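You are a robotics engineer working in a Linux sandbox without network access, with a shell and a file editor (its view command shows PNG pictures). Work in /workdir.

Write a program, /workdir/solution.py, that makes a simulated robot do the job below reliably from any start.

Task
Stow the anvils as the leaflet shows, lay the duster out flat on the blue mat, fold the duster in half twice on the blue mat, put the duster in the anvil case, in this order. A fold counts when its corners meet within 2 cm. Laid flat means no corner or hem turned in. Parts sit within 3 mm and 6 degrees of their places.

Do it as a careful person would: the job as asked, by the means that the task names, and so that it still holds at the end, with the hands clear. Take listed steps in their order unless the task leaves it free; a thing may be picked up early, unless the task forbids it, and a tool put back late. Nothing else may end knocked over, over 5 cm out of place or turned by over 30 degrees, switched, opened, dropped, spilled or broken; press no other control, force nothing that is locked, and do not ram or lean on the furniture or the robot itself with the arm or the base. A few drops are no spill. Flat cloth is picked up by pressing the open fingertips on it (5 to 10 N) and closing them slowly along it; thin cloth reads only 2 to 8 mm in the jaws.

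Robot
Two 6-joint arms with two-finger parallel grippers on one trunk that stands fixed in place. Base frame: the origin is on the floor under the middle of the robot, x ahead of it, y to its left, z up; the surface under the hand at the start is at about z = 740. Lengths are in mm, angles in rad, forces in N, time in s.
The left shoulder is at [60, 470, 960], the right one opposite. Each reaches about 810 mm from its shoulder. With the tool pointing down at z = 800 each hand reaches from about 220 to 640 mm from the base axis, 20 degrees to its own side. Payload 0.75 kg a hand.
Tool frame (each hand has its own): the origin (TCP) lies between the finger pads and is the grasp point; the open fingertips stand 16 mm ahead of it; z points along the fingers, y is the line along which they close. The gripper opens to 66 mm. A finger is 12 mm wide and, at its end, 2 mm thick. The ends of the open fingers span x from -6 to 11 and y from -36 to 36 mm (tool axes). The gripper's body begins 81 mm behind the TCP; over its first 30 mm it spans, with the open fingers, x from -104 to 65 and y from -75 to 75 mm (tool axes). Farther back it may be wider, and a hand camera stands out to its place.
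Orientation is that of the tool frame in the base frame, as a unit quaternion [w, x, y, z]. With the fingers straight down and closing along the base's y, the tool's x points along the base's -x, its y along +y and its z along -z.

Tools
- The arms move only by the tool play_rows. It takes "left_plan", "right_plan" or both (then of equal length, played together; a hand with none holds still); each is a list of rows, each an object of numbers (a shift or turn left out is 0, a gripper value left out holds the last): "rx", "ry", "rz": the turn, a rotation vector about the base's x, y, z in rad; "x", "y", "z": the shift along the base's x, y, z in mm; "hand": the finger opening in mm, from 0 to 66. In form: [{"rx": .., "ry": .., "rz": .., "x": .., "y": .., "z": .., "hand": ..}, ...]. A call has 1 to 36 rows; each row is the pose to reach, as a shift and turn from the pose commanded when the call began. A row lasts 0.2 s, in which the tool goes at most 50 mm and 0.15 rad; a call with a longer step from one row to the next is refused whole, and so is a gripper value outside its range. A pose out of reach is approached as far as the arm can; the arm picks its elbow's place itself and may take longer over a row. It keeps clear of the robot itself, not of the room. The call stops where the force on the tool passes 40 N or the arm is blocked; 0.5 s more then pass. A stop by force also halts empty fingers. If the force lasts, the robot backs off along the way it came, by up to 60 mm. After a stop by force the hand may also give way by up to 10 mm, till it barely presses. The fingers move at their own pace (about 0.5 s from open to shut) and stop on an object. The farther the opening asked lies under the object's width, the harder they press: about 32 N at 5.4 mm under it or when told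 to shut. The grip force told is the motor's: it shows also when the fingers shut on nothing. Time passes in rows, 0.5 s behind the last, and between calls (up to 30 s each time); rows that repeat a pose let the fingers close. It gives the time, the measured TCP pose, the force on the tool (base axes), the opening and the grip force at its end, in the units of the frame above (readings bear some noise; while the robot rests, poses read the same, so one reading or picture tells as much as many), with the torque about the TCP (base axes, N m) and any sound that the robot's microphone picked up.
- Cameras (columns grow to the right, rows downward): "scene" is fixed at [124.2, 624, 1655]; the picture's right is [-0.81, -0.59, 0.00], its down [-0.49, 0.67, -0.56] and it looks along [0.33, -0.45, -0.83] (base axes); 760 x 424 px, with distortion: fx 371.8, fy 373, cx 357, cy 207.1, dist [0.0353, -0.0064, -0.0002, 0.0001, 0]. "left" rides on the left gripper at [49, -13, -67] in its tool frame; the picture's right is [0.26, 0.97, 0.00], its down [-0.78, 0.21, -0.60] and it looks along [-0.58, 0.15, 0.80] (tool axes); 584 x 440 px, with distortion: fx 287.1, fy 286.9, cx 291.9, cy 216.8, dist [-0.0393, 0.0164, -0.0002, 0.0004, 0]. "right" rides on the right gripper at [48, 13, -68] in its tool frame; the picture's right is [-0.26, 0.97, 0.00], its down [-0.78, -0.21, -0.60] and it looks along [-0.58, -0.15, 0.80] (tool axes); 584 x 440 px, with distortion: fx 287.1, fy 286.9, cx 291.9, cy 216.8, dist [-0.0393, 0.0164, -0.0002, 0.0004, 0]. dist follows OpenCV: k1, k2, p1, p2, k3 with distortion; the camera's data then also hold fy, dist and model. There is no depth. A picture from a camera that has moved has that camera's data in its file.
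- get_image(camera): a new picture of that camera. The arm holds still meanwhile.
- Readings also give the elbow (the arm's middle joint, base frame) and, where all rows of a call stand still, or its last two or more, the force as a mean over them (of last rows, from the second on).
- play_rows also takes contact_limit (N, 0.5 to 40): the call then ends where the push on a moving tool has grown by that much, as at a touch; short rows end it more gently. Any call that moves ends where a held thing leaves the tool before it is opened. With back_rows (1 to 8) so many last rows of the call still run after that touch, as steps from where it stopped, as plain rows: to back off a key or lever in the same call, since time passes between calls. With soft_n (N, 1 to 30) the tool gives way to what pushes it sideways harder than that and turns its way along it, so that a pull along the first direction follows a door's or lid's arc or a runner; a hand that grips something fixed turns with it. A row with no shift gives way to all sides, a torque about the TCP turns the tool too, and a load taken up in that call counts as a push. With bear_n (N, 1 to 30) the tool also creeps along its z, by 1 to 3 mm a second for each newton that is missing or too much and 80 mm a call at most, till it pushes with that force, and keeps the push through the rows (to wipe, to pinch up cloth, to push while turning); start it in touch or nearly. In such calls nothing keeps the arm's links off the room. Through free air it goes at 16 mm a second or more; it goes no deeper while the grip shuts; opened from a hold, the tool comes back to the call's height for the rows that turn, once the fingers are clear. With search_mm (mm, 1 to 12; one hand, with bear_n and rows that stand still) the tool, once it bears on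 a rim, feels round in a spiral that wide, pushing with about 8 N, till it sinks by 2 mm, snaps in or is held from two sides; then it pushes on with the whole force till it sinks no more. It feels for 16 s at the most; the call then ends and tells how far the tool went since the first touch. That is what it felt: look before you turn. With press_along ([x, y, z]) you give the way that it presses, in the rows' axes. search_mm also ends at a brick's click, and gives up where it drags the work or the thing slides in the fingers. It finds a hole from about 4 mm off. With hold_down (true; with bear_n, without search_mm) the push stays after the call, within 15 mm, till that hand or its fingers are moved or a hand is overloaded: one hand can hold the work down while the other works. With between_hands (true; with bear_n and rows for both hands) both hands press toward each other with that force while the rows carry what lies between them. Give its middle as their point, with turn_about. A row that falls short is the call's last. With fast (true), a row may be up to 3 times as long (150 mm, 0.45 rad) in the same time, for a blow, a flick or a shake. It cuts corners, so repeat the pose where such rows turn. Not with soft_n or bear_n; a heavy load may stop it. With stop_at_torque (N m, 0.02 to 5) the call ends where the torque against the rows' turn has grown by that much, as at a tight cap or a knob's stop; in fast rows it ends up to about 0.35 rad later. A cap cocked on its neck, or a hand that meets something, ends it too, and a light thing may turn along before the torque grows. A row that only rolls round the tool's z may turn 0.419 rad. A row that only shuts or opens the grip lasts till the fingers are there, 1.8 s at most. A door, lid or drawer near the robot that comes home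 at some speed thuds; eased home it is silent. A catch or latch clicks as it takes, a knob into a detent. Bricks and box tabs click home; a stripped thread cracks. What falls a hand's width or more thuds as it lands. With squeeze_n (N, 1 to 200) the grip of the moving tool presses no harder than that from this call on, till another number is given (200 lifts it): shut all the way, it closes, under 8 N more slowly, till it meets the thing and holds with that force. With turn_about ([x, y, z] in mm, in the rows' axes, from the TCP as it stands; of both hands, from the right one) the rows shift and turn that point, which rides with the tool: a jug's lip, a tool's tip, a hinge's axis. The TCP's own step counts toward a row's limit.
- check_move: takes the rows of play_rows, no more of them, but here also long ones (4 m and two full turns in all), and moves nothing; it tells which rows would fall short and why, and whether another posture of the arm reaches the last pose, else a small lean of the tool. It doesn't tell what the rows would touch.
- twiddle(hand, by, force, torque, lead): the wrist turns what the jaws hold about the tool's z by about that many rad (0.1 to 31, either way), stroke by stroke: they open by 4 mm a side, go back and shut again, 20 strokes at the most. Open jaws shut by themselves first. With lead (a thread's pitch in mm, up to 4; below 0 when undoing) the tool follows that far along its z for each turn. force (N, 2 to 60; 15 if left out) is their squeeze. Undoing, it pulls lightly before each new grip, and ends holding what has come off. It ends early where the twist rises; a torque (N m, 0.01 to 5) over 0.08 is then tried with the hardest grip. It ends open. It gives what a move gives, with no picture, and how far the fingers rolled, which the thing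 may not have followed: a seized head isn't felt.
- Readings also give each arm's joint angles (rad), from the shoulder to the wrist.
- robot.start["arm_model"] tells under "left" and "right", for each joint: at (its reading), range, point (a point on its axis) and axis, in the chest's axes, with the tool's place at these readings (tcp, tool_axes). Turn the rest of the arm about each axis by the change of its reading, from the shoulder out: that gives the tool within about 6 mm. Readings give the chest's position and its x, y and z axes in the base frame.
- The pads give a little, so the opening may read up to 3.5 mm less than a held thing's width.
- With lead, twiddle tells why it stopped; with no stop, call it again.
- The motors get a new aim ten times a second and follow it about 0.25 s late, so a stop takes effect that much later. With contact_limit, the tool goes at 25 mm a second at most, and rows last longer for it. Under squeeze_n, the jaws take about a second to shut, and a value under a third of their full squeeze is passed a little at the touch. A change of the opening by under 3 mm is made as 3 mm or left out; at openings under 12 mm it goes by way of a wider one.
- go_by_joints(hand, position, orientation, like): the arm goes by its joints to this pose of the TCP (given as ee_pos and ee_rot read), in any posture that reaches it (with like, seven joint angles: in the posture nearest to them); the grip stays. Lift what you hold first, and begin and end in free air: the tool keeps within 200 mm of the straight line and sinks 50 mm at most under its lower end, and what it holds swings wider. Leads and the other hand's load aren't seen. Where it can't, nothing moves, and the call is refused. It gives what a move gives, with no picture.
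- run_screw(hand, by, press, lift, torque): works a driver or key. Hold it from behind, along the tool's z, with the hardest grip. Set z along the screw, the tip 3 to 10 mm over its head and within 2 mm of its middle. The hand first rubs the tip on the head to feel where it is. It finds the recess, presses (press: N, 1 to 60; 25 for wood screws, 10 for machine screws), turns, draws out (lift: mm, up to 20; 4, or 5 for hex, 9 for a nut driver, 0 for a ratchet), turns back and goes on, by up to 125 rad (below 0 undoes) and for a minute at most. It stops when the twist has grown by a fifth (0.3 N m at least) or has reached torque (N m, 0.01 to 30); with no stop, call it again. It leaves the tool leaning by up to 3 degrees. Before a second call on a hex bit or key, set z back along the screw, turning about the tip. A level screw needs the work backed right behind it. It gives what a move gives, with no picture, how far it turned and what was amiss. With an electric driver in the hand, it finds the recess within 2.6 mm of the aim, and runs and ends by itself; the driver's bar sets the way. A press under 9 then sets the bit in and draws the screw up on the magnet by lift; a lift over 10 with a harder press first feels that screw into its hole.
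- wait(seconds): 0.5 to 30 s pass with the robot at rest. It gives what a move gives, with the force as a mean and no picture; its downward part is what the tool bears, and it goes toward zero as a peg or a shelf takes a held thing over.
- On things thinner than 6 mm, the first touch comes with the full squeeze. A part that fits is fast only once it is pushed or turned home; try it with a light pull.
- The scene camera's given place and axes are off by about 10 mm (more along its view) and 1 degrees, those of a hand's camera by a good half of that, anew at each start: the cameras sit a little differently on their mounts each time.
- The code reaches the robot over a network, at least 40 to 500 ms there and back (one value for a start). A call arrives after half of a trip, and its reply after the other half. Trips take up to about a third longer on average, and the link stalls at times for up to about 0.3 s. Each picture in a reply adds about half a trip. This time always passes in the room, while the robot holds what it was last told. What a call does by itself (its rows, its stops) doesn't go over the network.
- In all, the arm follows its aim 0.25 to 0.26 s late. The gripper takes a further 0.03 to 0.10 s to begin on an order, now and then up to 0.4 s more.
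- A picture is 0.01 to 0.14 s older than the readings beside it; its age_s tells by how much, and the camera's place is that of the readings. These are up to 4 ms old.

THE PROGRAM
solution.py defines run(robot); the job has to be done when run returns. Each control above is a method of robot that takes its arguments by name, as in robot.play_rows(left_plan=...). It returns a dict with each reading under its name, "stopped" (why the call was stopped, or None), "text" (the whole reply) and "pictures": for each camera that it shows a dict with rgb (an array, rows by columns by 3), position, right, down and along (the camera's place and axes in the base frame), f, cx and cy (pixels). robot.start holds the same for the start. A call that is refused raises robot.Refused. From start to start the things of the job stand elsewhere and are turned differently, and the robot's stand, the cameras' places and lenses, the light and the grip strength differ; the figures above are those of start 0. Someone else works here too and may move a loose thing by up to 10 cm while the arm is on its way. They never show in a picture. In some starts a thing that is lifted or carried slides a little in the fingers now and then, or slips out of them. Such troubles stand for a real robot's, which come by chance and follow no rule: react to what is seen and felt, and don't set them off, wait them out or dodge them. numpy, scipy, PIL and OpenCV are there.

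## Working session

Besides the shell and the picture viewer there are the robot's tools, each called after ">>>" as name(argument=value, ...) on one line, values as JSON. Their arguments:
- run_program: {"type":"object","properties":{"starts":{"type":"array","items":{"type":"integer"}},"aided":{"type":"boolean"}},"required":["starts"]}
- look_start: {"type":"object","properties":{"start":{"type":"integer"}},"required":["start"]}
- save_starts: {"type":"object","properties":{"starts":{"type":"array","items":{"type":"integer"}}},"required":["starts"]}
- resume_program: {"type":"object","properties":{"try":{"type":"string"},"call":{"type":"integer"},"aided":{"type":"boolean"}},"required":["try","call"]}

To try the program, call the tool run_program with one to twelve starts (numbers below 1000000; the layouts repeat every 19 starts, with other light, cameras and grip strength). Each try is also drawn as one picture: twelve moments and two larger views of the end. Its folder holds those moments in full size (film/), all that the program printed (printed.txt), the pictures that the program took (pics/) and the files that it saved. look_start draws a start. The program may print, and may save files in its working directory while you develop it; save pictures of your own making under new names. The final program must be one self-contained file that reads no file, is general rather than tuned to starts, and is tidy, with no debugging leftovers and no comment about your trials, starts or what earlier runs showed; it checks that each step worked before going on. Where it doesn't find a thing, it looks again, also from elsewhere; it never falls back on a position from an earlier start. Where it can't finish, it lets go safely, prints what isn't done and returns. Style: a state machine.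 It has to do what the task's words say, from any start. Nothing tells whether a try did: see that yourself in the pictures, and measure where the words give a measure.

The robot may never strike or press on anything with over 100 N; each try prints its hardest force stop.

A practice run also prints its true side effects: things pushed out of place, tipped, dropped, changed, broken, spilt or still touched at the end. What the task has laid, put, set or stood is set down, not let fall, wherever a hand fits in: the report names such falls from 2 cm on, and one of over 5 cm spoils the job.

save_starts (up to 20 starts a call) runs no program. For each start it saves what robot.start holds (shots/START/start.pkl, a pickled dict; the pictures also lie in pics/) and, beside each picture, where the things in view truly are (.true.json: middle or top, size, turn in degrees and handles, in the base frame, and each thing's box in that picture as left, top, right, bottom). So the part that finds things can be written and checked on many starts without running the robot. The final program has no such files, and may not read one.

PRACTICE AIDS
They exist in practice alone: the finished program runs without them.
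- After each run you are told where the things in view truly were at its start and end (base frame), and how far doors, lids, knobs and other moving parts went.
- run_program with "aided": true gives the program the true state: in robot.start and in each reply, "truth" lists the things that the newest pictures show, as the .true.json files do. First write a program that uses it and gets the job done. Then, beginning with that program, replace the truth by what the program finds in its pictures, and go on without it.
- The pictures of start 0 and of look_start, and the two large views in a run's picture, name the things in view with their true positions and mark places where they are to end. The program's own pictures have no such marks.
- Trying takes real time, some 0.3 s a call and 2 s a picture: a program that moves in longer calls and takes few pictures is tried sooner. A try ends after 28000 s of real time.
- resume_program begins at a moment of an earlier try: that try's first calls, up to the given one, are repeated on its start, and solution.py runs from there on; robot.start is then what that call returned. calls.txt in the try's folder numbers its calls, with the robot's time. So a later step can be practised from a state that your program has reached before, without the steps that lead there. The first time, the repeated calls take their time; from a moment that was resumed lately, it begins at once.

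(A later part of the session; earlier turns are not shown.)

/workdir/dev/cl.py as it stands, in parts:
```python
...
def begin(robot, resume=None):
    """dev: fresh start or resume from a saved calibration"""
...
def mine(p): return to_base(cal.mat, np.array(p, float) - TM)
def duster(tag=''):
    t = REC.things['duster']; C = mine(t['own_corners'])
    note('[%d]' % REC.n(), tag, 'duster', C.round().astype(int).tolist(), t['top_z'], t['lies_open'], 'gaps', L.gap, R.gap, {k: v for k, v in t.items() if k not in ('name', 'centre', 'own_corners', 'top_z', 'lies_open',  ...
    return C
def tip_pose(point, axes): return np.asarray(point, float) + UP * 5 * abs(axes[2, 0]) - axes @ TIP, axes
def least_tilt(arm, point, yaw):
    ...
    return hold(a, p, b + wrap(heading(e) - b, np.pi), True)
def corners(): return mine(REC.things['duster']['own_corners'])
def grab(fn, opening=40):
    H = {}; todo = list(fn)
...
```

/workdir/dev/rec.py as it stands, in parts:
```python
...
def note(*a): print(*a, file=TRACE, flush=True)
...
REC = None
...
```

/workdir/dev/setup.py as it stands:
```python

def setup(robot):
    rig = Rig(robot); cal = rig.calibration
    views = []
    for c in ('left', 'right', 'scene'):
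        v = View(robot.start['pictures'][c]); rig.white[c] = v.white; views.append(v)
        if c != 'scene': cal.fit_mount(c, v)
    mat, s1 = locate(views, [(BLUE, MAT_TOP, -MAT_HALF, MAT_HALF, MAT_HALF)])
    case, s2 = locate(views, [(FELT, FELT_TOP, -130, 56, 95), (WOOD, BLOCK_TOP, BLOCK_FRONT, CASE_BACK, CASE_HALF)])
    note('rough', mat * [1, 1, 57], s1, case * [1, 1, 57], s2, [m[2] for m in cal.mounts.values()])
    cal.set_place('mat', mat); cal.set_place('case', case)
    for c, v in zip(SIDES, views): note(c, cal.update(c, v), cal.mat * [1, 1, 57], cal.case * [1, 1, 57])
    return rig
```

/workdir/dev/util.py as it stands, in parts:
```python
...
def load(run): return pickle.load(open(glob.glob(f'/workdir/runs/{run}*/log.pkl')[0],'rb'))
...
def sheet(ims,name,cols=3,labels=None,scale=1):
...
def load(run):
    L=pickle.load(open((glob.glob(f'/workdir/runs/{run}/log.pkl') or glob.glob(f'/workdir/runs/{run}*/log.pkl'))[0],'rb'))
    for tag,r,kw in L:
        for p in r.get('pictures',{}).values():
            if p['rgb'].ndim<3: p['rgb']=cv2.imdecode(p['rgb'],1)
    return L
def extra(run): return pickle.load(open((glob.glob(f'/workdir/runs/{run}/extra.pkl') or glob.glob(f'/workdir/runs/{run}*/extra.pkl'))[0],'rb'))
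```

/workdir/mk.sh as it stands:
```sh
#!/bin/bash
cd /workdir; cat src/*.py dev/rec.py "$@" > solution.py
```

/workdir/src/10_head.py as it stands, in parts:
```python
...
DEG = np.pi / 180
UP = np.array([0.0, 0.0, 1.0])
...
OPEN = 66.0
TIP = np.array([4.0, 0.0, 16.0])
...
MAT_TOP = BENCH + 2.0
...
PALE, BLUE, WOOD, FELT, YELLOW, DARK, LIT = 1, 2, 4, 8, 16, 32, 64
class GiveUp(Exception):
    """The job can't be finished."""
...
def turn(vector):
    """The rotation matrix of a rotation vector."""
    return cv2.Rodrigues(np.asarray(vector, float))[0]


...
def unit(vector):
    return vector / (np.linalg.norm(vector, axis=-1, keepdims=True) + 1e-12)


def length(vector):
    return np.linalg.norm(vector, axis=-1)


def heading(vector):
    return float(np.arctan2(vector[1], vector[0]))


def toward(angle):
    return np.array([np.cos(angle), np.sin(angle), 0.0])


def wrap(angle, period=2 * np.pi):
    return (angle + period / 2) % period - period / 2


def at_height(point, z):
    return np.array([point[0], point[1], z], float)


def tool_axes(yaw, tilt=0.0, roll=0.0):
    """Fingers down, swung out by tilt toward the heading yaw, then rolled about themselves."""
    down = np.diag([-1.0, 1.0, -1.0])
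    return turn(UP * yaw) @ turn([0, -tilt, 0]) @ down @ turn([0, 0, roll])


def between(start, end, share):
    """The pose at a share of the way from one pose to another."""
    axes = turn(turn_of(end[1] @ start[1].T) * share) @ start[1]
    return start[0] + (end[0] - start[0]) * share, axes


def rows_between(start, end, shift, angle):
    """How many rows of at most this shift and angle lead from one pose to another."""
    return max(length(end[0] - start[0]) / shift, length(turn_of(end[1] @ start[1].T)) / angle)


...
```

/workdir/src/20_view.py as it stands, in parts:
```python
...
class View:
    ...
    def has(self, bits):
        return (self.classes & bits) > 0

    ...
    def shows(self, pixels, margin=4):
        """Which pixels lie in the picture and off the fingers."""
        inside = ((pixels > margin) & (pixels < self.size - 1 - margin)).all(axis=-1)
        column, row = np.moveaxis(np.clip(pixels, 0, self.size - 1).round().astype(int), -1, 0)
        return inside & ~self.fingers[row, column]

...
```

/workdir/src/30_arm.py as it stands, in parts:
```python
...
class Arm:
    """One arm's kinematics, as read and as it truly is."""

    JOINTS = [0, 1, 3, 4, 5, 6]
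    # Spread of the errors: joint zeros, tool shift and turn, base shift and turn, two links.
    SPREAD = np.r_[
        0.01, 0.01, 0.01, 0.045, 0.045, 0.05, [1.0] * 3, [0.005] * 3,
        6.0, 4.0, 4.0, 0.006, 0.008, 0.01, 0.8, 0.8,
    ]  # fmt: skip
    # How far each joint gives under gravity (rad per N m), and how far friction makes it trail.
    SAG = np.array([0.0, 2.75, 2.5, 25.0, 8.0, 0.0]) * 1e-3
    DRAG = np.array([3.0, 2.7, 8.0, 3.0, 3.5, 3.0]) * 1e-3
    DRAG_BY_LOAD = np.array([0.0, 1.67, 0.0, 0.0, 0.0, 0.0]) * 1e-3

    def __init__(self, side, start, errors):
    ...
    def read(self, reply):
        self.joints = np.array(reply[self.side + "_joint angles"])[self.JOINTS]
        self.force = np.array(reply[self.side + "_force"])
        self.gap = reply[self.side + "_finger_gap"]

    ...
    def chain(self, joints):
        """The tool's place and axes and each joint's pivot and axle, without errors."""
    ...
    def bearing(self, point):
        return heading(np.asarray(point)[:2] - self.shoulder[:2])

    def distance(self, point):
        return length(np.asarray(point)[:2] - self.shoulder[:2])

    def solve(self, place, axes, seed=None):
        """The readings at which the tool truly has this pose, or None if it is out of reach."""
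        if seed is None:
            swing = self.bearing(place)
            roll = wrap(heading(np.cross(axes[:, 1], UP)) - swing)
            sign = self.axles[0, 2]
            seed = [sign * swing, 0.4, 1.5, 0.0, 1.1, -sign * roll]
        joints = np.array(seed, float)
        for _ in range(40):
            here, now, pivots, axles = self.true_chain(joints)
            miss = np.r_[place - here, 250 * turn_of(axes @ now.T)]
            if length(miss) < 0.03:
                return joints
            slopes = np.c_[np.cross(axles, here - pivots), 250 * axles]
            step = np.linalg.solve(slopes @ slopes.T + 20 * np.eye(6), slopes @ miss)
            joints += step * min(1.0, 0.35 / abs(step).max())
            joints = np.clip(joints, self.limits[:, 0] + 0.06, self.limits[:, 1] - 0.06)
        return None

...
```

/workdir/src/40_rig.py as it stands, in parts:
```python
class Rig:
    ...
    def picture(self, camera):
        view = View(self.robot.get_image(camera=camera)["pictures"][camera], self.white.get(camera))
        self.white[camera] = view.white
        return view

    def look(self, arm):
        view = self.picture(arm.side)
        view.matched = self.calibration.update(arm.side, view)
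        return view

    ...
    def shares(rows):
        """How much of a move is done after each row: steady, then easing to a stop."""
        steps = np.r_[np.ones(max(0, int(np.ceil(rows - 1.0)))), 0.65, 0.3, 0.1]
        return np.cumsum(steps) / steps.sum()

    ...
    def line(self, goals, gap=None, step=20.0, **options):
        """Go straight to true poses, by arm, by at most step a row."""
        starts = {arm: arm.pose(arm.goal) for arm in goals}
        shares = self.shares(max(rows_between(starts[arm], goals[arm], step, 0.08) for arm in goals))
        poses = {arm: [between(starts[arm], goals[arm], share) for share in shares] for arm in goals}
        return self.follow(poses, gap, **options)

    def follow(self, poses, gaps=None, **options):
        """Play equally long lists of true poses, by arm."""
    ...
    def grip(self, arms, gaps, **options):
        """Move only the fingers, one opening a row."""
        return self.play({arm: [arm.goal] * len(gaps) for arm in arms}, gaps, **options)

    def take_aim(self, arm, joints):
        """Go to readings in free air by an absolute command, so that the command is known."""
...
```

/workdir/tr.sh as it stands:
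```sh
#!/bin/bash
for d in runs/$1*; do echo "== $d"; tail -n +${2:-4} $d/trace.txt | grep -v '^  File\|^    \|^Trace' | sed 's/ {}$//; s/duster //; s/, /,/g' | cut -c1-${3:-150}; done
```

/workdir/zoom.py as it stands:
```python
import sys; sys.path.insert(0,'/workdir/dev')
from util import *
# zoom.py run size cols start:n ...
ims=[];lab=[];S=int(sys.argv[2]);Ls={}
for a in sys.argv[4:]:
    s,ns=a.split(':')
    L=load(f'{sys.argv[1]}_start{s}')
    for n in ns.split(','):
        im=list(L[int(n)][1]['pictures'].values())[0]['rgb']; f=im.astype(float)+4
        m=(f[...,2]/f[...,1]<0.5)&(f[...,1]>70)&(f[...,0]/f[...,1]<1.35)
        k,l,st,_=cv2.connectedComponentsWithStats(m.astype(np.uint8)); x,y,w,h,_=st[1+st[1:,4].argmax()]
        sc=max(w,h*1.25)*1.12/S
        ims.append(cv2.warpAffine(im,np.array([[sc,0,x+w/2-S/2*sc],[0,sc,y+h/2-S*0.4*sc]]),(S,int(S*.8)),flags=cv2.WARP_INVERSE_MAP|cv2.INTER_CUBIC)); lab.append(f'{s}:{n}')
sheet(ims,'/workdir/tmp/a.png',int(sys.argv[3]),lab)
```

```bash
cd /workdir && ./tr.sh 014 5 170 | grep -v "start \|hang\|gaps [0-9.]* [0-9.]* 133\|^\[ \|^\[-" | head -90
```

```text
== runs/014_start0
   pinch right tilt 0 err [-1.4  0.4  2.4] f 9.5 ff 3.1 slid [ 7.4 -6.  -0. ] f 11.3 t 1.6 GAP 2.0
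[23] dragged [[262,-307,741],[537,-363,742],[598,-86,743],[333,-42,743]] 753.0 1.0 gaps 65.9 65.9
   pinch left tilt 3 err [0.  1.4 4.1] f 9.2 ff 2.0 slid [-1.1 -1.8 -0.3] f 7.4 t 1.2 GAP 1.6
   pinch right tilt 27 err [ 2.7 -0.   5.6] f 8.3 ff 7.1 slid [ 2.8 -6.6 -1.3] f 9.1 t 1.2 GAP 2.3
[31] laid [[300,196,743],[302,-66,743],[552,-72,757],[552,194,764]] 779.0 0.88 gaps 1.6 2.3
[36] released [[300,196,744],[303,-67,743],[569,-67,743],[560,197,743]] 768.0 0.94 gaps 65.9 65.9
   pinch left tilt 0 err [-0.   2.5  2.9] f 8.5 ff 2.0 slid [ 2.7 -0.8 -0. ] f 8.4 t 5.8 GAP 3.1
   pinch right tilt 0 err [-2.8  0.1  2.8] f 8.7 ff 2.0 slid [ 4.  -1.7 -0. ] f 8.7 t 5.8 GAP 1.6
[40] fold 1 [[532,206,761],[539,-76,771],[570,-68,743],[553,201,743]] 779.0 0.5 gaps 2.7 1.6
[45] released [[551,201,768],[561,-73,761],[571,-68,743],[555,201,743]] 775.0 0.5 gaps 65.9 65.9
MISS [ 4.  11.2]
   pinch left tilt 0 err [-0.2  0.6  1.9] f 8.8 ff 5.3 slid [-2.9 -5.  -0.5] f 8.9 t 1.4 GAP 4.3
[52] fold 2 [[550,-52,796],[579,-50,753],[572,-69,743],[591,102,754]] 796.0 0.31 gaps 3.1 65.9
[57] released [[567,-85,743],[579,-52,747],[572,-69,743],[593,108,754]] 780.0 0.33 gaps 65.9 65.9
MISS 194.87944991712183
   pinch left tilt 6 err [1.4 1.5 0.6] f 9.3 ff 4.9 slid [-0.4 -1.7  0.5] f 8.9 t 2.1 GAP 2.3
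<run_path>.GiveUp: a pose is out of the left arm's reach

== runs/014_start12
   pinch right tilt 0 err [-1.3  0.1  2.2] f 8.5 ff 2.0 slid [ 2.4 -2.9 -0. ] f 8.2 t 1.6 GAP 2.0
[22] dragged [[215,-342,702],[447,-465,742],[575,-211,743],[326,-100,743]] 751.0 1.0 gaps 66.0 66.0
   pinch left tilt 24 err [ 0.2 -1.   6.2] f 8.7 ff 3.9 slid [-2.6 -2.2 -1.1] f 7.2 t 1.5 GAP 7.1
   pinch right tilt 0 err [-0.6 -1.7  3.4] f 9.7 ff 2.0 slid [ 2. -6. -0.] f 11.0 t 1.5 GAP 2.3
[29] laid [[299,64,743],[297,-218,743],[550,-223,762],[549,46,763]] 775.0 0.96 gaps 1.8 2.3
[34] released [[300,63,743],[298,-219,743],[571,-222,744],[572,41,744]] 755.0 1.0 gaps 66.0 66.0
   pinch left tilt 0 err [-3.   0.9  2.7] f 9.0 ff 2.0 slid [5.1 2.  0. ] f 7.4 t 1.6 GAP 0.0
   pinch right tilt 0 err [ 0.9 -1.6  2.2] f 13.7 ff 3.6 slid [ 3.4 -0.8 -0. ] f 10.3 t 1.6 GAP 8.4
   pinch left tilt 0 err [-0.8  1.6  3.6] f 7.9 ff 2.0 slid [ 4.3  2.2 -1.2] f 6.7 t 1.6 GAP 2.2
  [45] play_rows stopped in row 7 (right hand): the held thing left the tool; the commanded pose is now the measured one
[45] fold 1 [[398,38,809],[304,-208,750],[558,-229,743],[557,39,745]] 820.0 0.8 gaps 2.2 0.0
[50] released [[357,54,759],[303,-209,750],[558,-229,743],[557,39,745]] 769.0 0.85 gaps 66.0 65.6
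MISS [200.6 255.9]
   pinch right tilt 0 err [ 0.9 -3.7  1.8] f 8.1 ff 3.6 slid [-2.1  5.1 -0.3] f 8.2 t 1.6 GAP 2.3
[59] fold 2 [[337,48,743],[297,-175,751],[451,6,762],[560,27,745]] 777.0 0.46 gaps 66.0 2.3
[64] released [[337,48,743],[299,-188,760],[402,53,762],[560,27,745]] 771.0 0.48 gaps 66.0 66.0
MISS 338.4346317976338
   pinch left tilt 0 err [-0.6  3.6  1.5] f 9.6 ff 3.8 slid [ 1.1 -2.4 -0.1] f 7.8 t 6.0 GAP 2.7
<run_path>.GiveUp: a pose is out of the left arm's reach

== runs/014_start13
   pinch right tilt 0 err [-1.6 -0.7  1.5] f 7.7 ff 2.0 slid [ 3.7 -7.3 -0.2] f 11.4 t 1.8 GAP 3.8
[22] dragged [[238,-299,741],[483,-435,742],[618,-189,743],[373,-61,760]] 760.0 1.0 gaps 65.9 65.5
   pinch left tilt 15 err [-0.7  0.8  5.1] f 9.9 ff 2.0 slid [-1.8 -3.8  0.5] f 7.9 t 1.5 GAP 1.9
   pinch right tilt 12 err [-0.5 -2.3  4.9] f 9.2 ff 2.0 slid [ 2.1 -4.4  0.1] f 10.5 t 1.5 GAP 2.1
[28] laid [[290,65,743],[300,-216,744],[552,-205,760],[552,62,762]] 779.0 0.95 gaps 1.7 2.1
[33] released [[290,65,743],[301,-216,744],[574,-204,744],[569,61,743]] 753.0 1.0 gaps 65.9 65.9
   pinch left tilt 0 err [-1.3  0.5  3.1] f 8.7 ff 2.0 slid [3.2 1.4 0. ] f 8.5 t 1.4 GAP 0.0
   pinch right tilt 0 err [-0.5 -1.4  2.2] f 9.7 ff 2.0 slid [-1.4  1.  -0.2] f 9.3 t 1.4 GAP 0.0
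   pinch left tilt 0 err [-0.3  0.2  2.8] f 9.1 ff 2.0 slid [ 9.4  2.1 -0. ] f 6.1 t 1.4 GAP 2.1
   pinch right tilt 0 err [-1.1 -2.3  2.7] f 9.9 ff 2.0 slid [ 2.6 -0.3 -0. ] f 10.3 t 1.4 GAP 2.3
[44] fold 1 [[540,66,760],[546,-209,761],[558,-211,743],[558,59,743]] 776.0 0.48 gaps 2.1 2.3
[49] released [[555,61,763],[572,-209,755],[558,-211,743],[558,59,743]] 763.0 0.5 gaps 65.9 65.9
MISS [ 3.6 14.1]
   pinch right tilt 0 err [-0.6 -2.2  2.5] f 9.9 ff 3.8 slid [-0.5  5.1  0.5] f 9.9 t 1.9 GAP 2.3
[56] fold 2 [[599,36,755],[527,38,783],[592,-101,743],[556,58,743]] 798.0 0.31 gaps 65.9 2.3
[61] released [[599,36,756],[548,58,751],[593,-101,743],[556,59,743]] 787.0 0.3 gaps 65.9 65.9
MISS 165.2452722470449
   pinch left tilt 24 err [ 1.4 -0.7  2.3] f 10.0 ff 11.0 slid [-1.3 -4.3  1.7] f 6.4 t 6.1 GAP 6.1
<run_path>.GiveUp: a pose is out of the left arm's reach

== runs/014_start3
   pinch right tilt 0 err [-2.  -0.4 -0.8] f 8.5 ff 9.1 slid [ 2.1 -2.  -0. ] f 9.3 t 1.3 GAP 1.8
[24] dragged [[366,-366,741],[638,-295,742],[570,-20,743],[312,-98,743]] 753.0 1.0 gaps 66.1 65.8
<run_path>.GiveUp: reach left [ 326.9 -101.8  742. ] 0.29396931653118563

== runs/014_start7
   pinch right tilt 0 err [-1.8  0.6  1.9] f 14.3 ff 5.0 slid [-1.4 -0.6 -0.7] f 11.9 t 1.4 GAP 1.1
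[23] dragged [[226,-351,741],[490,-451,742],[590,-185,743],[329,-95,753]] 753.0 1.0 gaps 66.1 65.9
   pinch left tilt 24 err [ 0.8 -1.2  5.3] f 9.7 ff 9.7 slid [-1.6 -3.   0.9] f 8.0 t 1.3 GAP 1.8
   pinch right tilt 3 err [ 0.2 -1.9  4.9] f 10.7 ff 2.0 slid [ 1.2 -5.3 -0.4] f 11.2 t 1.3 GAP 2.2
[31] laid [[299,70,743],[306,-211,743],[551,-214,760],[549,55,779]] 779.0 0.93 gaps 1.4 2.2
[36] released [[299,70,743],[307,-211,743],[570,-216,744],[583,60,744]] 757.0 0.99 gaps 66.1 66.1
   pinch left tilt 0 err [-1.6  0.6  2.1] f 8.8 ff 4.7 slid [ 3.2 -0.5  0.7] f 9.8 t 1.3 GAP 0.0
   pinch right tilt 0 err [ 0.  -0.2  3.4] f 12.6 ff 2.0 slid [ 3.  -1.4  0. ] f 7.9 t 1.3 GAP 0.0
   pinch left tilt 0 err [-0.3  2.6  2.2] f 9.0 ff 3.8 slid [8.1 0.8 0.5] f 6.6 t 1.4 GAP 2.5
   pinch right tilt 0 err [ 0.8 -2.1  3.1] f 12.2 ff 2.0 slid [ 4.1 -1.8  0.2] f 10.2 t 1.4 GAP 2.0
[49] fold 1 [[557,61,761],[542,-218,760],[572,-203,743],[548,72,743]] 789.0 0.43 gaps 2.3 2.0
[54] released [[523,19,760],[573,-216,756],[572,-204,743],[548,72,743]] 771.0 0.48 gaps 66.1 66.1
MISS [58.6 12. ]
   pinch right tilt 0 err [-0.1 -1.8  2.5] f 10.0 ff 4.8 slid [-2.8  7.3  0.2] f 10.6 t 1.8 GAP 2.2
[61] fold 2 [[632,41,744],[516,-29,778],[598,-129,743],[549,72,743]] 780.0 0.38 gaps 66.1 2.2
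[66] released [[632,41,744],[523,-27,760],[596,-133,743],[549,72,743]] 776.0 0.39 gaps 66.1 66.1
MISS 210.54453210663058
   pinch left tilt 36 err [-0.3 -0.8  4.7] f 7.9 ff 5.4 slid [-1.2 -1.9 -0.5] f 5.3 t 2.0 GAP 1.8
<run_path>.GiveUp: a pose is out of the left arm's reach

== runs/014_start8
   pinch right tilt 0 err [-1.9 -1.2  0.5] f 10.5 ff 8.0 slid [ 0.7 -0.7 -0. ] f 8.8 t 1.4 GAP 1.6
[24] dragged [[218,-345,711],[464,-456,742],[579,-198,743],[326,-97,743]] 752.0 1.0 gaps 66.0 66.0
```

```bash
cd /workdir && cat > tmp/q.py <<'E'
import sys; sys.path.insert(0,'dev')
from util import *
for s in (0,13,7,8):
    L=load(f'014_start{s}')
    print(s,[n for n,(t,r,k) in enumerate(L) if t=='get_image'])
E
python3 tmp/q.py; python3 zoom.py 014 620 3 0:36,47,57 13:33,51,61
```

```text
0 [2, 4, 6, 9, 12, 13, 22, 23, 36, 45, 47, 57]
13 [2, 4, 6, 9, 12, 13, 21, 22, 33, 37, 38, 49, 51, 61]
7 [2, 4, 6, 9, 12, 13, 22, 23, 36, 41, 42, 54, 56, 66]
8 [2, 4, 6, 9, 12, 13, 23, 24, 36, 42, 54, 56, 66]
```

View /workdir/tmp/a.png

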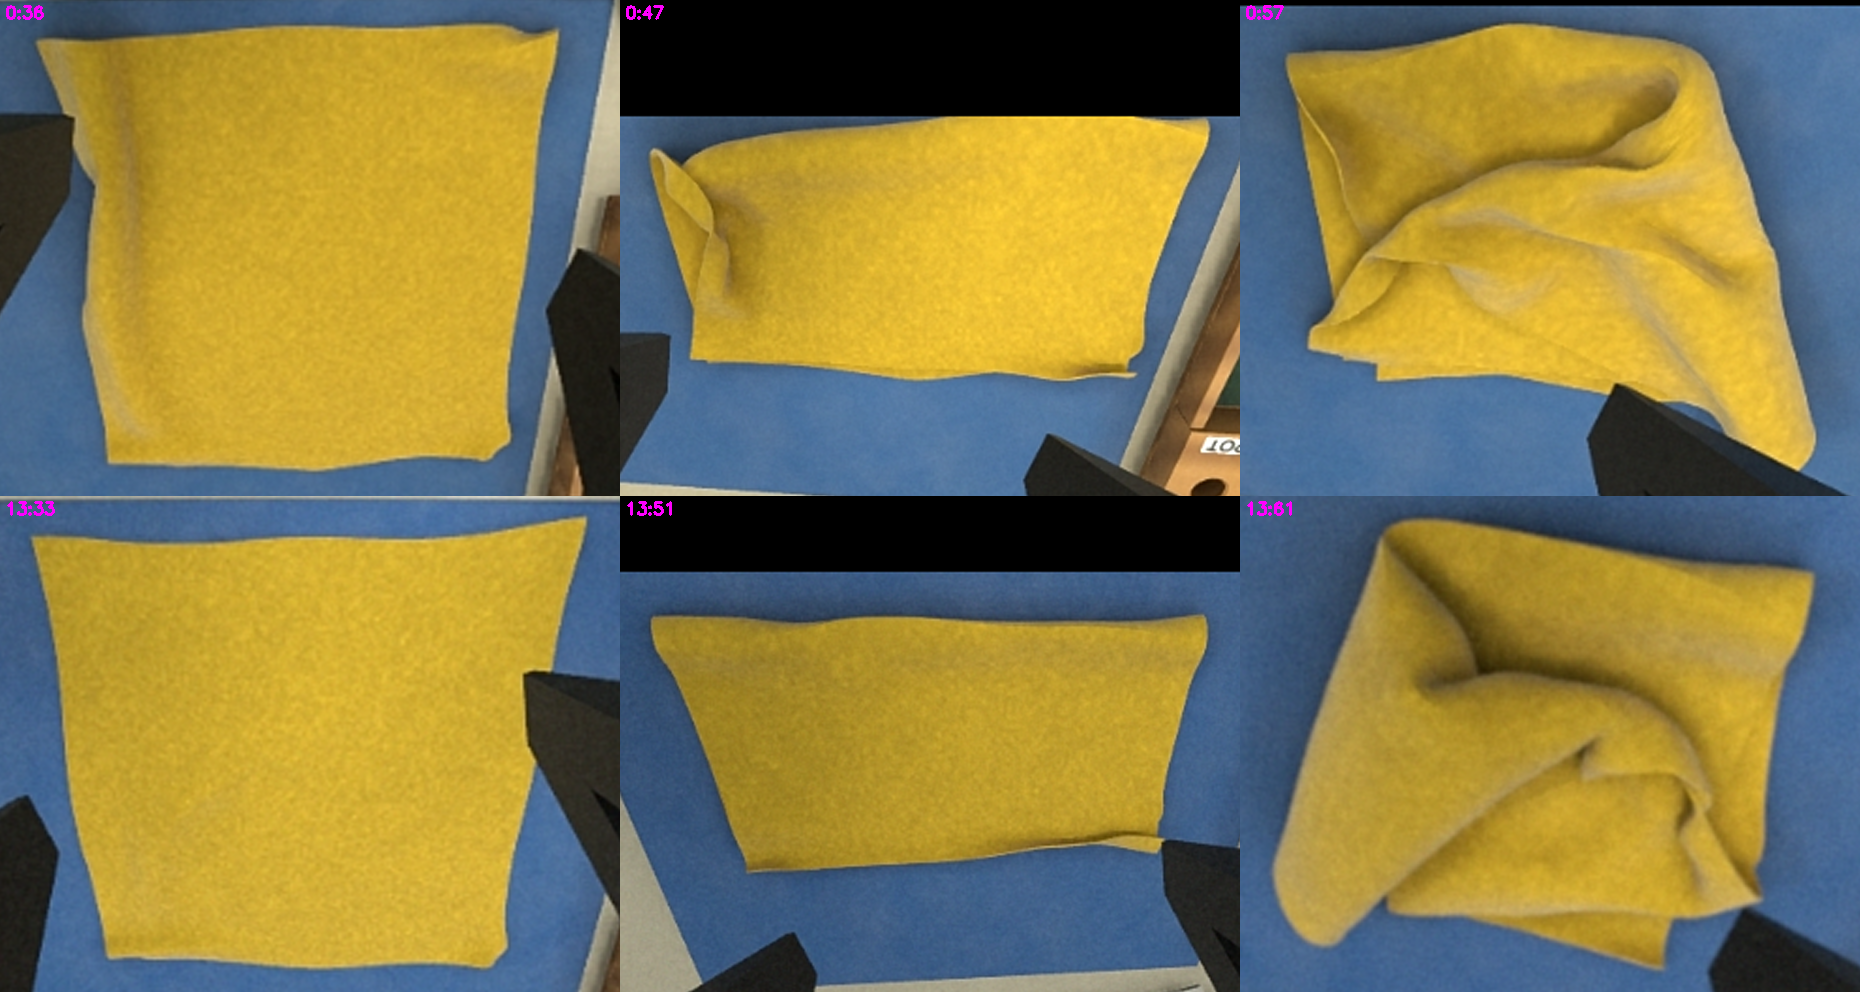

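```bash
cd /workdir && cat > tmp/q.py <<'E'
import sys; sys.path.insert(0,'dev')
from util import *
exec(''.join(open(f).read() for f in sorted(glob.glob('src/*.py'))))
st=pickle.load(open('shots/0/start.pkl','rb'))
a=Arm('left',st,np.zeros(20))
np.set_printoptions(precision=1,suppress=True)
print(a.limits.T)
for e in (0.3,0.45,0.55,0.65,0.75):
    p,ax,pv,al=a.chain(np.array([0,0.8,e,0,1.0,0])); print(e,length(pv[4]-pv[1]), ax.T@(p+ax@TIP-pv[4]))
ims=[]
for f in ('runs/014_start0/film/05*','runs/014_start13/film/07*'):
    im=cv2.imread(glob.glob(f)[0]); print(im.shape); ims.append(im[:,:,::-1])
sheet(ims,'tmp/a.png',2)
E
python3 tmp/q.py
```

```text
[[-3.1 -1.8  0.  -3.1 -1.8 -3.1]
 [ 3.1  1.2  3.1  3.1  2.2  3.1]]
0.3 605.09722925133 [  4.1  -0.  215.7]
0.45 601.0275847188543 [  4.1  -0.  215.7]
0.55 596.4351416992899 [  4.1  -0.  215.7]
0.65 590.3520697404356 [  4.1  -0.  215.7]
0.75 582.7935779940091 [  4.1  -0.  215.7]
(400, 640, 3)
(400, 640, 3)
```

View /workdir/tmp/a.png

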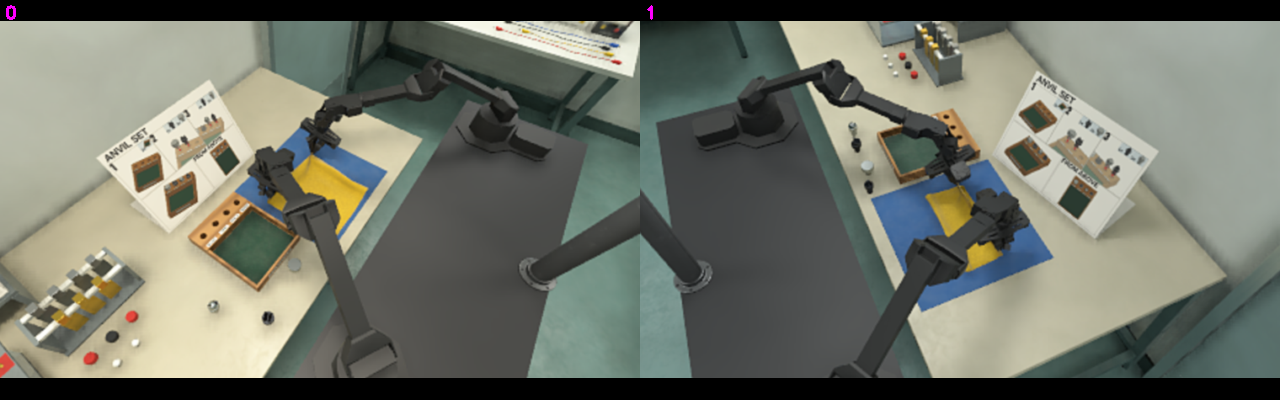

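```bash
cd /workdir && cat > src/25_outline.py <<'E'
class Outline:
    """The duster's outline on a level surface, as one picture shows it."""

    def __init__(self, view, z):
        ground = view.ground(view.pixels, z)
        close = (ground[..., 0] > 120) & (ground[..., 0] < 800) & (abs(ground[..., 1] + 150) < 700)
        mask = ndimage.binary_opening(view.has(YELLOW) & close & ~view.fingers)
        loops = cv2.findContours(mask.astype(np.uint8), cv2.RETR_EXTERNAL, cv2.CHAIN_APPROX_NONE)[0]
        sizes = [cv2.contourArea(loop) for loop in loops]
        loops = [loop[:, 0] for loop, size in zip(loops, sizes) if size > max(300, max(sizes) / 5)]
        pixels = np.vstack([np.zeros((0, 2)), *loops])
        self.points = view.ground(pixels, z)
        around = [view.shows(pixels + 3 * toward(angle)[:2], 1) for angle in np.arange(4) * np.pi / 2]
        self.seen = np.all(around, axis=0)
        self.area = sum(cv2.contourArea(np.float32(view.ground(loop, z)[:, :2])) for loop in loops)

    def corner(self, angle):
        """The point that lies farthest toward a heading, or None if it may be hidden."""
        if not self.area:
            return None
        out = self.points @ toward(angle)
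        tip = out > out.max() - 1.5
        return self.points[tip].mean(axis=0) if self.seen[tip].all() else None

    def yaw(self):
        box = cv2.minAreaRect(np.float32(self.points[:, :2]))
        return wrap(box[2] * DEG, np.pi / 2)

    def corners(self):
        """The far left, near left, near right and far right corner."""
        return [self.corner(self.yaw() + (45 + 90 * index) * DEG) for index in range(4)]


E
cat >> dev/util.py <<'E'
def source(g):
    exec(''.join(open(f).read() for f in sorted(glob.glob('/workdir/src/*.py'))),g)
    np.set_printoptions(precision=1,suppress=True,linewidth=200)
    def view_of(L,X,n):
        x=X[n]; v=g['View'](L[n][1]['pictures'][x['side']],x['white']); v.place,v.axes,v.tool=x['place'],x['axes'],x['tool']; v.fingers=g['finger_mask'](v,x['gap']); v.mat=x['state'][40:43]; v.case=x['state'][43:]
        T={}
        for t,r,k in L[:n+1]:
            for o in r.get('truth') or []: T[o['name']]=o
        v.truth=T; v.mine=lambda p: g['to_base'](v.mat,np.array(p,float)-[*T['blue mat']['top'][:2],0])
        return v
    g['view_of']=view_of
E
cat > tmp/q.py <<'E'
import sys; sys.path.insert(0,'dev')
from util import *
source(globals())
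for run in ['014_start0','014_start13','014_start7','014_start8','014_start12','011_start15','011_start10','011_start16','011_start5']:
    L=load(run); X=extra(run)
    for n in X:
        if not isinstance(n,int) or n<12 or n>50: continue
        v=view_of(L,X,n); o=Outline(v,743); C=v.mine(v.truth['duster']['own_corners'])
        if o.area<20000: continue
        out=[]
        for c in o.corners():
            if c is None: out.append('-'); continue
            k=length((C-c)[:,:2]).argmin(); out.append('%d,%d(%d)'%(*(c-C[k])[:2],C[k][2]-742))
        print(run[4:],n,X[n]['side'][0],'%.2f'%(o.area/283**2),'%.2f'%o.seen.mean(),'%.0f'%(o.yaw()/DEG),*out)
E
python3 tmp/q.py
```

```text
start0 12 l 0.66 0.72 -18 -9,-5(1) 2,-4(1) - 1,0(0)
start0 13 r 0.87 0.82 -18 -3,-2(1) 2,-2(1) 2,0(-1) 0,1(0)
start0 22 l 0.53 0.68 -14 -6,-6(1) - - -5,4(0)
start0 23 r 0.93 0.85 -14 -3,-3(1) - 1,1(-1) -1,1(0)
start0 36 l 0.86 0.95 1 4,0(1) 2,-1(2) 3,2(1) -1,0(1)
start0 45 l 0.45 0.98 2 12,0(1) -111,-2(26) -102,-2(19) 0,-5(1)
start0 47 l 0.45 0.73 0 9,3(1) - -107,-4(19) 7,-4(19)
start13 12 l 0.46 0.72 -15 -13,-1(-1) - - 42,13(-105)
start13 13 r 0.60 0.76 -21 - 3,-3(3) - 43,9(-105)
start13 21 l 0.42 0.65 21 82,-37(18) - - -43,-91(1)
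start13 22 r 0.92 0.90 -30 -4,0(1) 7,8(18) 1,0(-1) 0,3(0)
start13 33 r 0.91 0.91 0 5,-3(1) 3,-1(1) 2,2(2) -1,-1(2)
start13 49 r 0.46 0.98 -0 15,4(1) -113,0(21) -118,-7(1) 5,0(13)
start7 12 l 0.57 0.75 12 -5,-7(1) - - -7,0(0)
start7 13 r 0.80 0.74 8 -1,-4(1) 2,-1(1) - -1,0(0)
start7 22 l 0.49 0.68 17 -14,0(1) - - 0,6(0)
start7 23 r 0.88 0.75 -21 -3,-1(1) 1,1(11) - -1,2(0)
start7 36 r 0.90 0.86 -2 -3,-2(2) 3,-1(1) 1,3(1) -1,2(2)
start8 12 l 0.44 0.74 20 -3,-12(1) - - -10,10(0)
start8 13 r 0.60 0.71 17 - 2,0(-1) -16,10(-75) -1,0(0)
start8 24 r 0.92 0.74 -25 -3,0(1) - - -1,1(0)
start8 36 r 0.89 0.84 1 -2,8(2) 2,-1(1) 3,2(1) -2,1(1)
start12 12 l 0.45 0.70 3 -8,-8(1) - - -3,-3(0)
start12 13 r 0.86 0.77 -1 -3,-4(1) 3,-2(1) - -1,2(0)
start12 21 l 0.28 0.65 21 112,-39(1) - - -50,-112(1)
start12 22 r 0.92 0.87 -28 -3,0(1) - - 0,3(0)
start12 34 r 0.90 0.90 -1 -1,8(2) 1,-2(1) 2,1(1) 0,0(2)
start12 50 r 0.78 0.92 -3 -1,4(3) 2,0(17) 3,-1(8) -4,3(1)
start15 13 r 0.88 0.76 -18 -5,-1(1) 2,-2(1) - 0,2(-1)
start10 12 l 0.51 0.70 12 -4,-8(1) - - -8,5(0)
start10 13 r 0.78 0.76 7 -3,-5(1) 4,-1(1) 1,1(-1) -
start16 13 r 0.82 0.73 -11 -4,-3(1) 3,-2(1) - -2,2(-1)
start5 13 r 0.87 0.72 -2 -3,-4(1) 1,0(1) - 0,1(0)
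```

```bash
cd /workdir && python3 - <<'E'
import re
p='src/25_outline.py'; s=open(p).read()
s=s.replace('''        self.points = view.ground(pixels, z)
''','''        self.eye = view.place
        self.points = view.ground(pixels, z)
''')
s=s.replace('''        return self.points[tip].mean(axis=0) if self.seen[tip].all() else None
''','''        point = self.points[tip].mean(axis=0)
        rounding = 1.0 + length(point - self.eye) / 200
        return point + rounding * toward(angle) if self.seen[tip].all() else None
''')
open(p,'w').write(s)
p='src/30_arm.py'; s=open(p).read()
s=s.replace('''    def solve(self, place, axes, seed=None):''','''    def lack(self, point, axes):
        """By what angle the fingers would have to lean further out to get their tips to a point."""
        out = point - self.shoulder - self.errors[12:15]
        cosine = (out @ out + self.HAND**2 - self.REACH**2) / (2 * length(out) * self.HAND)
        return np.arccos(axes[:, 2] @ unit(out)) - np.arccos(np.clip(cosine, -1, 1))

    def tip_pose(self, point, axes):
        """The tool's pose with its fingertips at a point, leaning out as far as the reach needs."""
        swing = unit(np.cross(axes[:, 2], point - self.shoulder))
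        axes = turn(swing * max(0.0, self.lack(point, axes))) @ axes
        return point + UP * 5 * abs(axes[2, 0]) - axes @ TIP, axes

    def solve(self, place, axes, seed=None):''')
s=s.replace('''    JOINTS = [0, 1, 3, 4, 5, 6]
''','''    JOINTS = [0, 1, 3, 4, 5, 6]
    # From the shoulder to the wrist with the elbow still bent, and from there to the fingertips.
    REACH, HAND = 590.0, 215.7
''')
open(p,'w').write(s)
s=open('dev/cl.py').read()
open('dev/c0.py','w').write(s[:s.index('def tip_pose')].replace("{k: v for k, v in t.items() if k not in ('name', 'centre', 'own_corners', 'top_z', 'lies_open', 'box', 'corners')}","")+'''def corners(): return mine(REC.things['duster']['own_corners'])
''')
E
cat > dev/c2.py <<'E'
SIDE = 283.0
def flat(v): return unit(np.asarray(v, float) * [1, 1, 0])
def sg(a): return np.sign(a.shoulder[1])
def go(H, gap=None):
    J = {a: a.solve(*a.tip_pose(*h)) for a, h in H.items()}
    for a in J:
        if J[a] is None: raise GiveUp(f'reach {a.side} {H[a][0]}')
    rig.swing(J, gap)
    for a in J:
        if not a.aim_known: rig.take_aim(a, J[a])
def park(arms):
    go({a: (np.array([300, cal.mat[1] * 0.5 + 280 * sg(a), 1030.]), tool_axes(-0.8 * sg(a), -0.05)) for a in arms}, OPEN)
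def survey(a, y, x=300, z=1055):
    go({a: (np.array([x, y, z], float), tool_axes(-0.26 * sg(a), -0.1))}, OPEN)
    return Outline(rig.look(a), MAT_TOP + 1)
def moved(H, d): return {a: (p + np.array(d, float), ax) for a, (p, ax) in H.items()}
def carry(H, *stages, step=20, gap=None):
    stages = (H,) + stages
    s = np.cumsum([0] + [max(rows_between(u[a], v[a], step, 0.09) for a in H) + 1e-6 for u, v in zip(stages, stages[1:])])
    poses = {a: [] for a in H}
    for t in rig.shares(s[-1]) * s[-1]:
        k = min(np.searchsorted(s, t), len(s) - 1)
        for a in H: poses[a].append(a.tip_pose(*between(stages[k - 1][a], stages[k][a], (t - s[k - 1]) / (s[k] - s[k - 1]))))
    rig.follow(poses, gap)
    return stages[-1]
def level(a, p, n, lam=0, tilt=0, face=None):
    b = a.bearing(p) if face is None else face; yaw = b + wrap(heading(n) + np.pi / 2 - b, np.pi)
    for t in np.arange(tilt, 50) * DEG:
        axes = turn(np.cross(n, UP) * lam * DEG) @ tool_axes(yaw, t)
        if a.lack(p, axes) < 0: break
    return p, axes
def touch(H, press=5, z0=2):
    P = lambda a, z: a.tip_pose(H[a][0] + UP * z, H[a][1])
    for a in H: a.press = 2
    rig.line({a: P(a, z0) for a in H}, step=10)
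    for k in range(5):
        weak = [a for a in H if a.force[2] - 3.5 < press - 1]
        if not weak: break
        for a in weak: a.press += press - (a.force[2] - 3.5)
        rig.follow({a: [P(a, z0 - k - 1)] for a in weak})
def pinch(H):
    touch(H); T = {a: (a.tip(), a.force[2]) for a in H}
    ok = rig.grip(H, [0, 0])
    for a in H: a.press = 0; note('   pinch', a.side, 'tilt %.0f' % np.degrees(np.arccos(-H[a][1][2, 2])), 'err', T[a][0] - H[a][0], 'f', T[a][1], 'slid', a.tip() - T[a][0], 'f', a.force[2], 'GAP', a.gap)
    return [a for a in H if a.gap < 0.8 or not ok]
def hem_grip(a, corner, n, e, opening, outside, side, lam, **k):
    p = corner + n * (opening / 2 - outside) + e * side; p[2] = MAT_TOP - 2 * (p[1] < cal.mat[1] - 200) + opening / 2 * lam * DEG
    return level(a, p, n, lam, **k)
def grab(G, opening=40, outside=6, side=13, lam=2.5):
    """G: arm -> [corner, n, e]"""
    H = {}; todo = list(G)
    for k in range(3):
        for a in todo: H[a] = hem_grip(a, *G[a], opening, outside, side, lam)
        go(moved({a: H[a] for a in todo}, UP * 60), opening)
        for a in todo:
            c = Outline(rig.look(a), MAT_TOP + 1).corner(heading(-G[a][1] - G[a][2])); C = corners(); t = C[length(C - G[a][0]).argmin()]
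            note('   look', REC.n(), a.side, G[a][0] - t, None if c is None else c - t)
            if c is not None and length(c - G[a][0]) < 30: G[a][0] = c
            H[a] = hem_grip(a, *G[a], opening, outside, side, lam)
        todo = pinch({a: H[a] for a in todo})
        if not todo: return H
        opening += 8; F = {a: H[a] for a in todo}; carry(F, moved(F, UP * 8)); carry(moved(F, UP * 8), moved(F, UP * 50), gap=opening)
    raise GiveUp('pinch')
def rel(tag, H, n):
    C = corners(); out = []
    for a, i in H.items(): d = C[i] - a.tip(); out.append(np.array([d @ n, d @ np.cross(UP, n), d[2]]).round())
    note('   ', tag, 'corner from tip', *out)
def lay_out(c):
    park([L]); B, A = survey(R, cal.mat[1] - 200, 270).corners()[:2]; duster('start')
    if L.distance(A) > 625:
        n = flat(B - A) @ turn(UP * 45 * DEG)
        H = grab({R: [A, n, 0 * n]}, 44, 10)
        x = np.clip(A[0] - 50, 330, 380); e = np.array([x, max(A[1] + 10, 470 - np.sqrt(640**2 - (x - 60)**2)), MAT_TOP + 26])
        H = carry(H, moved(H, (-5, 10, 22)), {R: (e, tool_axes(25 * DEG))})
        rig.grip(H, [56]); carry(H, moved(H, UP * 60))
        B, A = survey(R, e[1] - 80, 270).corners()[:2]; duster('dragged')
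    e = flat(B - A); n = np.cross(e, UP)
    H = grab({L: [A, n, e], R: [B, n, -e]})
    w = max(length(L.tip() - R.tip()), SIDE - 28) / 2 + 1; rot = wrap(-np.pi / 2 - heading(e))
    ax = {a: tool_axes(heading(-H[a][1][:, 0]) + rot) for a in H}
    def both(x, z, w=w): return {a: (np.array([x, c + sg(a) * w, MAT_TOP + z]), ax[a]) for a in H}
    m = (H[L][0] + H[R][0]) / 2; stages = [moved(H, UP * 40)]
    for s, z in ((0, 220), (0.25, 285), (0.5, 290), (0.75, 290)):
        p = at_height(m + (np.array([300, c, 0]) - m) * s, MAT_TOP + z)
        stages.append({a: (p - sg(a) * w * toward(heading(e) + rot * s), turn(UP * rot * (s - 1)) @ ax[a]) for a in H})
    H = carry(H, *stages, both(300, 290)); duster('hang')
    H = carry(H, both(297, 260), both(322, 215), both(422, 125), both(512, 50), both(558, 22)); duster('laid')
    rig.grip(H, [56]); carry(H, moved(H, UP * 60))
def overview(tag, c):
    a, b = (L, R) if c > 0 else (R, L)
    park([b]); o = survey(a, c + 10 * sg(a)); duster(tag); return o
E
cat > dev/e11.py <<'E'
def main(robot):
    begin(robot); yc = cal.mat[1]; c = np.sign(yc) * min(abs(yc) + 42, 82)
    lay_out(c); FL, NL, NR, FR = overview('released', c).corners()
    ey = flat(FL - FR); n = np.cross(UP, ey); C = corners()
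    idx = {a: length(C - p).argmin() for a, p in ((L, FL), (R, FR))}; low = {a: length(C - p).argmin() for a, p in ((L, NL), (R, NR))}
    def miss(tag): C = corners(); note('   ', tag, 'miss', *[(C[idx[a]] - C[low[a]]).round() for a in idx])
    H0 = H = grab({L: [FL, n, -ey], R: [FR, n, ey]}); rel('held', idx, n)
    w = max(length(L.tip() - R.tip()), SIDE - 28) / 2 + 1
    def arc(s, z, d=0):
        ey = flat(NL - NR); mid = (NL + NR) / 2 + np.cross(ey, UP) * (32 - d)
        return {a: (at_height(H0[a][0] + (mid + sg(a) * w * ey - H0[a][0]) * s, MAT_TOP + z), tool_axes(heading(-sg(a) * ey))) for a in H0}
    H = carry(H, arc(0.1, 25), arc(0.45, 66), arc(0.75, 66)); duster('mid'); rel('mid', idx, n)
    for a in H: note('   look', REC.n() + 1, Outline(rig.look(a), MAT_TOP + 1).corner(sg(a) * 135 * DEG))
    NL, NR = corners()[[low[L], low[R]]]
    H = carry(H, arc(1, 20)); rel('down', idx, n); miss('down')
    rig.grip(H, [30]); miss('open')
    H = carry(H, arc(1, 9, 10), arc(1, 9, 58), step=10); miss('swept')
    H = carry(H, arc(1, 60, 58)); H = carry(H, arc(1, 60, 18), gap=0); miss('up')
    touch(arc(1, 2, 18)); miss('tamp')
    for a in H: a.press = 0
    H = carry(arc(1, 2, 18), arc(1, 70, 18)); miss('up')
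    FL, NL, NR, FR = overview('fold 1', c).corners()
    near, far, S, M, S2, M2 = (R, L, NL, FL, NR, FR) if c < 0 else (L, R, NR, FR, NL, FL)
    n = flat(S2 + M2 - S - M); e = flat(M + M2 - S - S2); note(S, M, S2, M2)
    H = {near: hem_grip(near, S, n, e, 50, 6, 14, 4.5, tilt=18, face=0), far: hem_grip(far, M, n, -e, 50, 6, 14, 4.5, tilt=-5, face=0)}
    go({near: moved(H, UP * 60)[near]}, 50); go({far: moved(H, (70, 40 * sg(far), 60))[far]}, 50); rig.look(far); rig.look(near); rig.picture('scene')
    note(near.tip(), far.tip())
    r = robot.check_move(**{far.side + '_plan': [dict(x=-10. * k, y=-40. * sg(far)) for k in range(14)]})
E
./mk.sh dev/setup.py dev/c0.py dev/c2.py dev/e11.py
```

```text
(no output)
```

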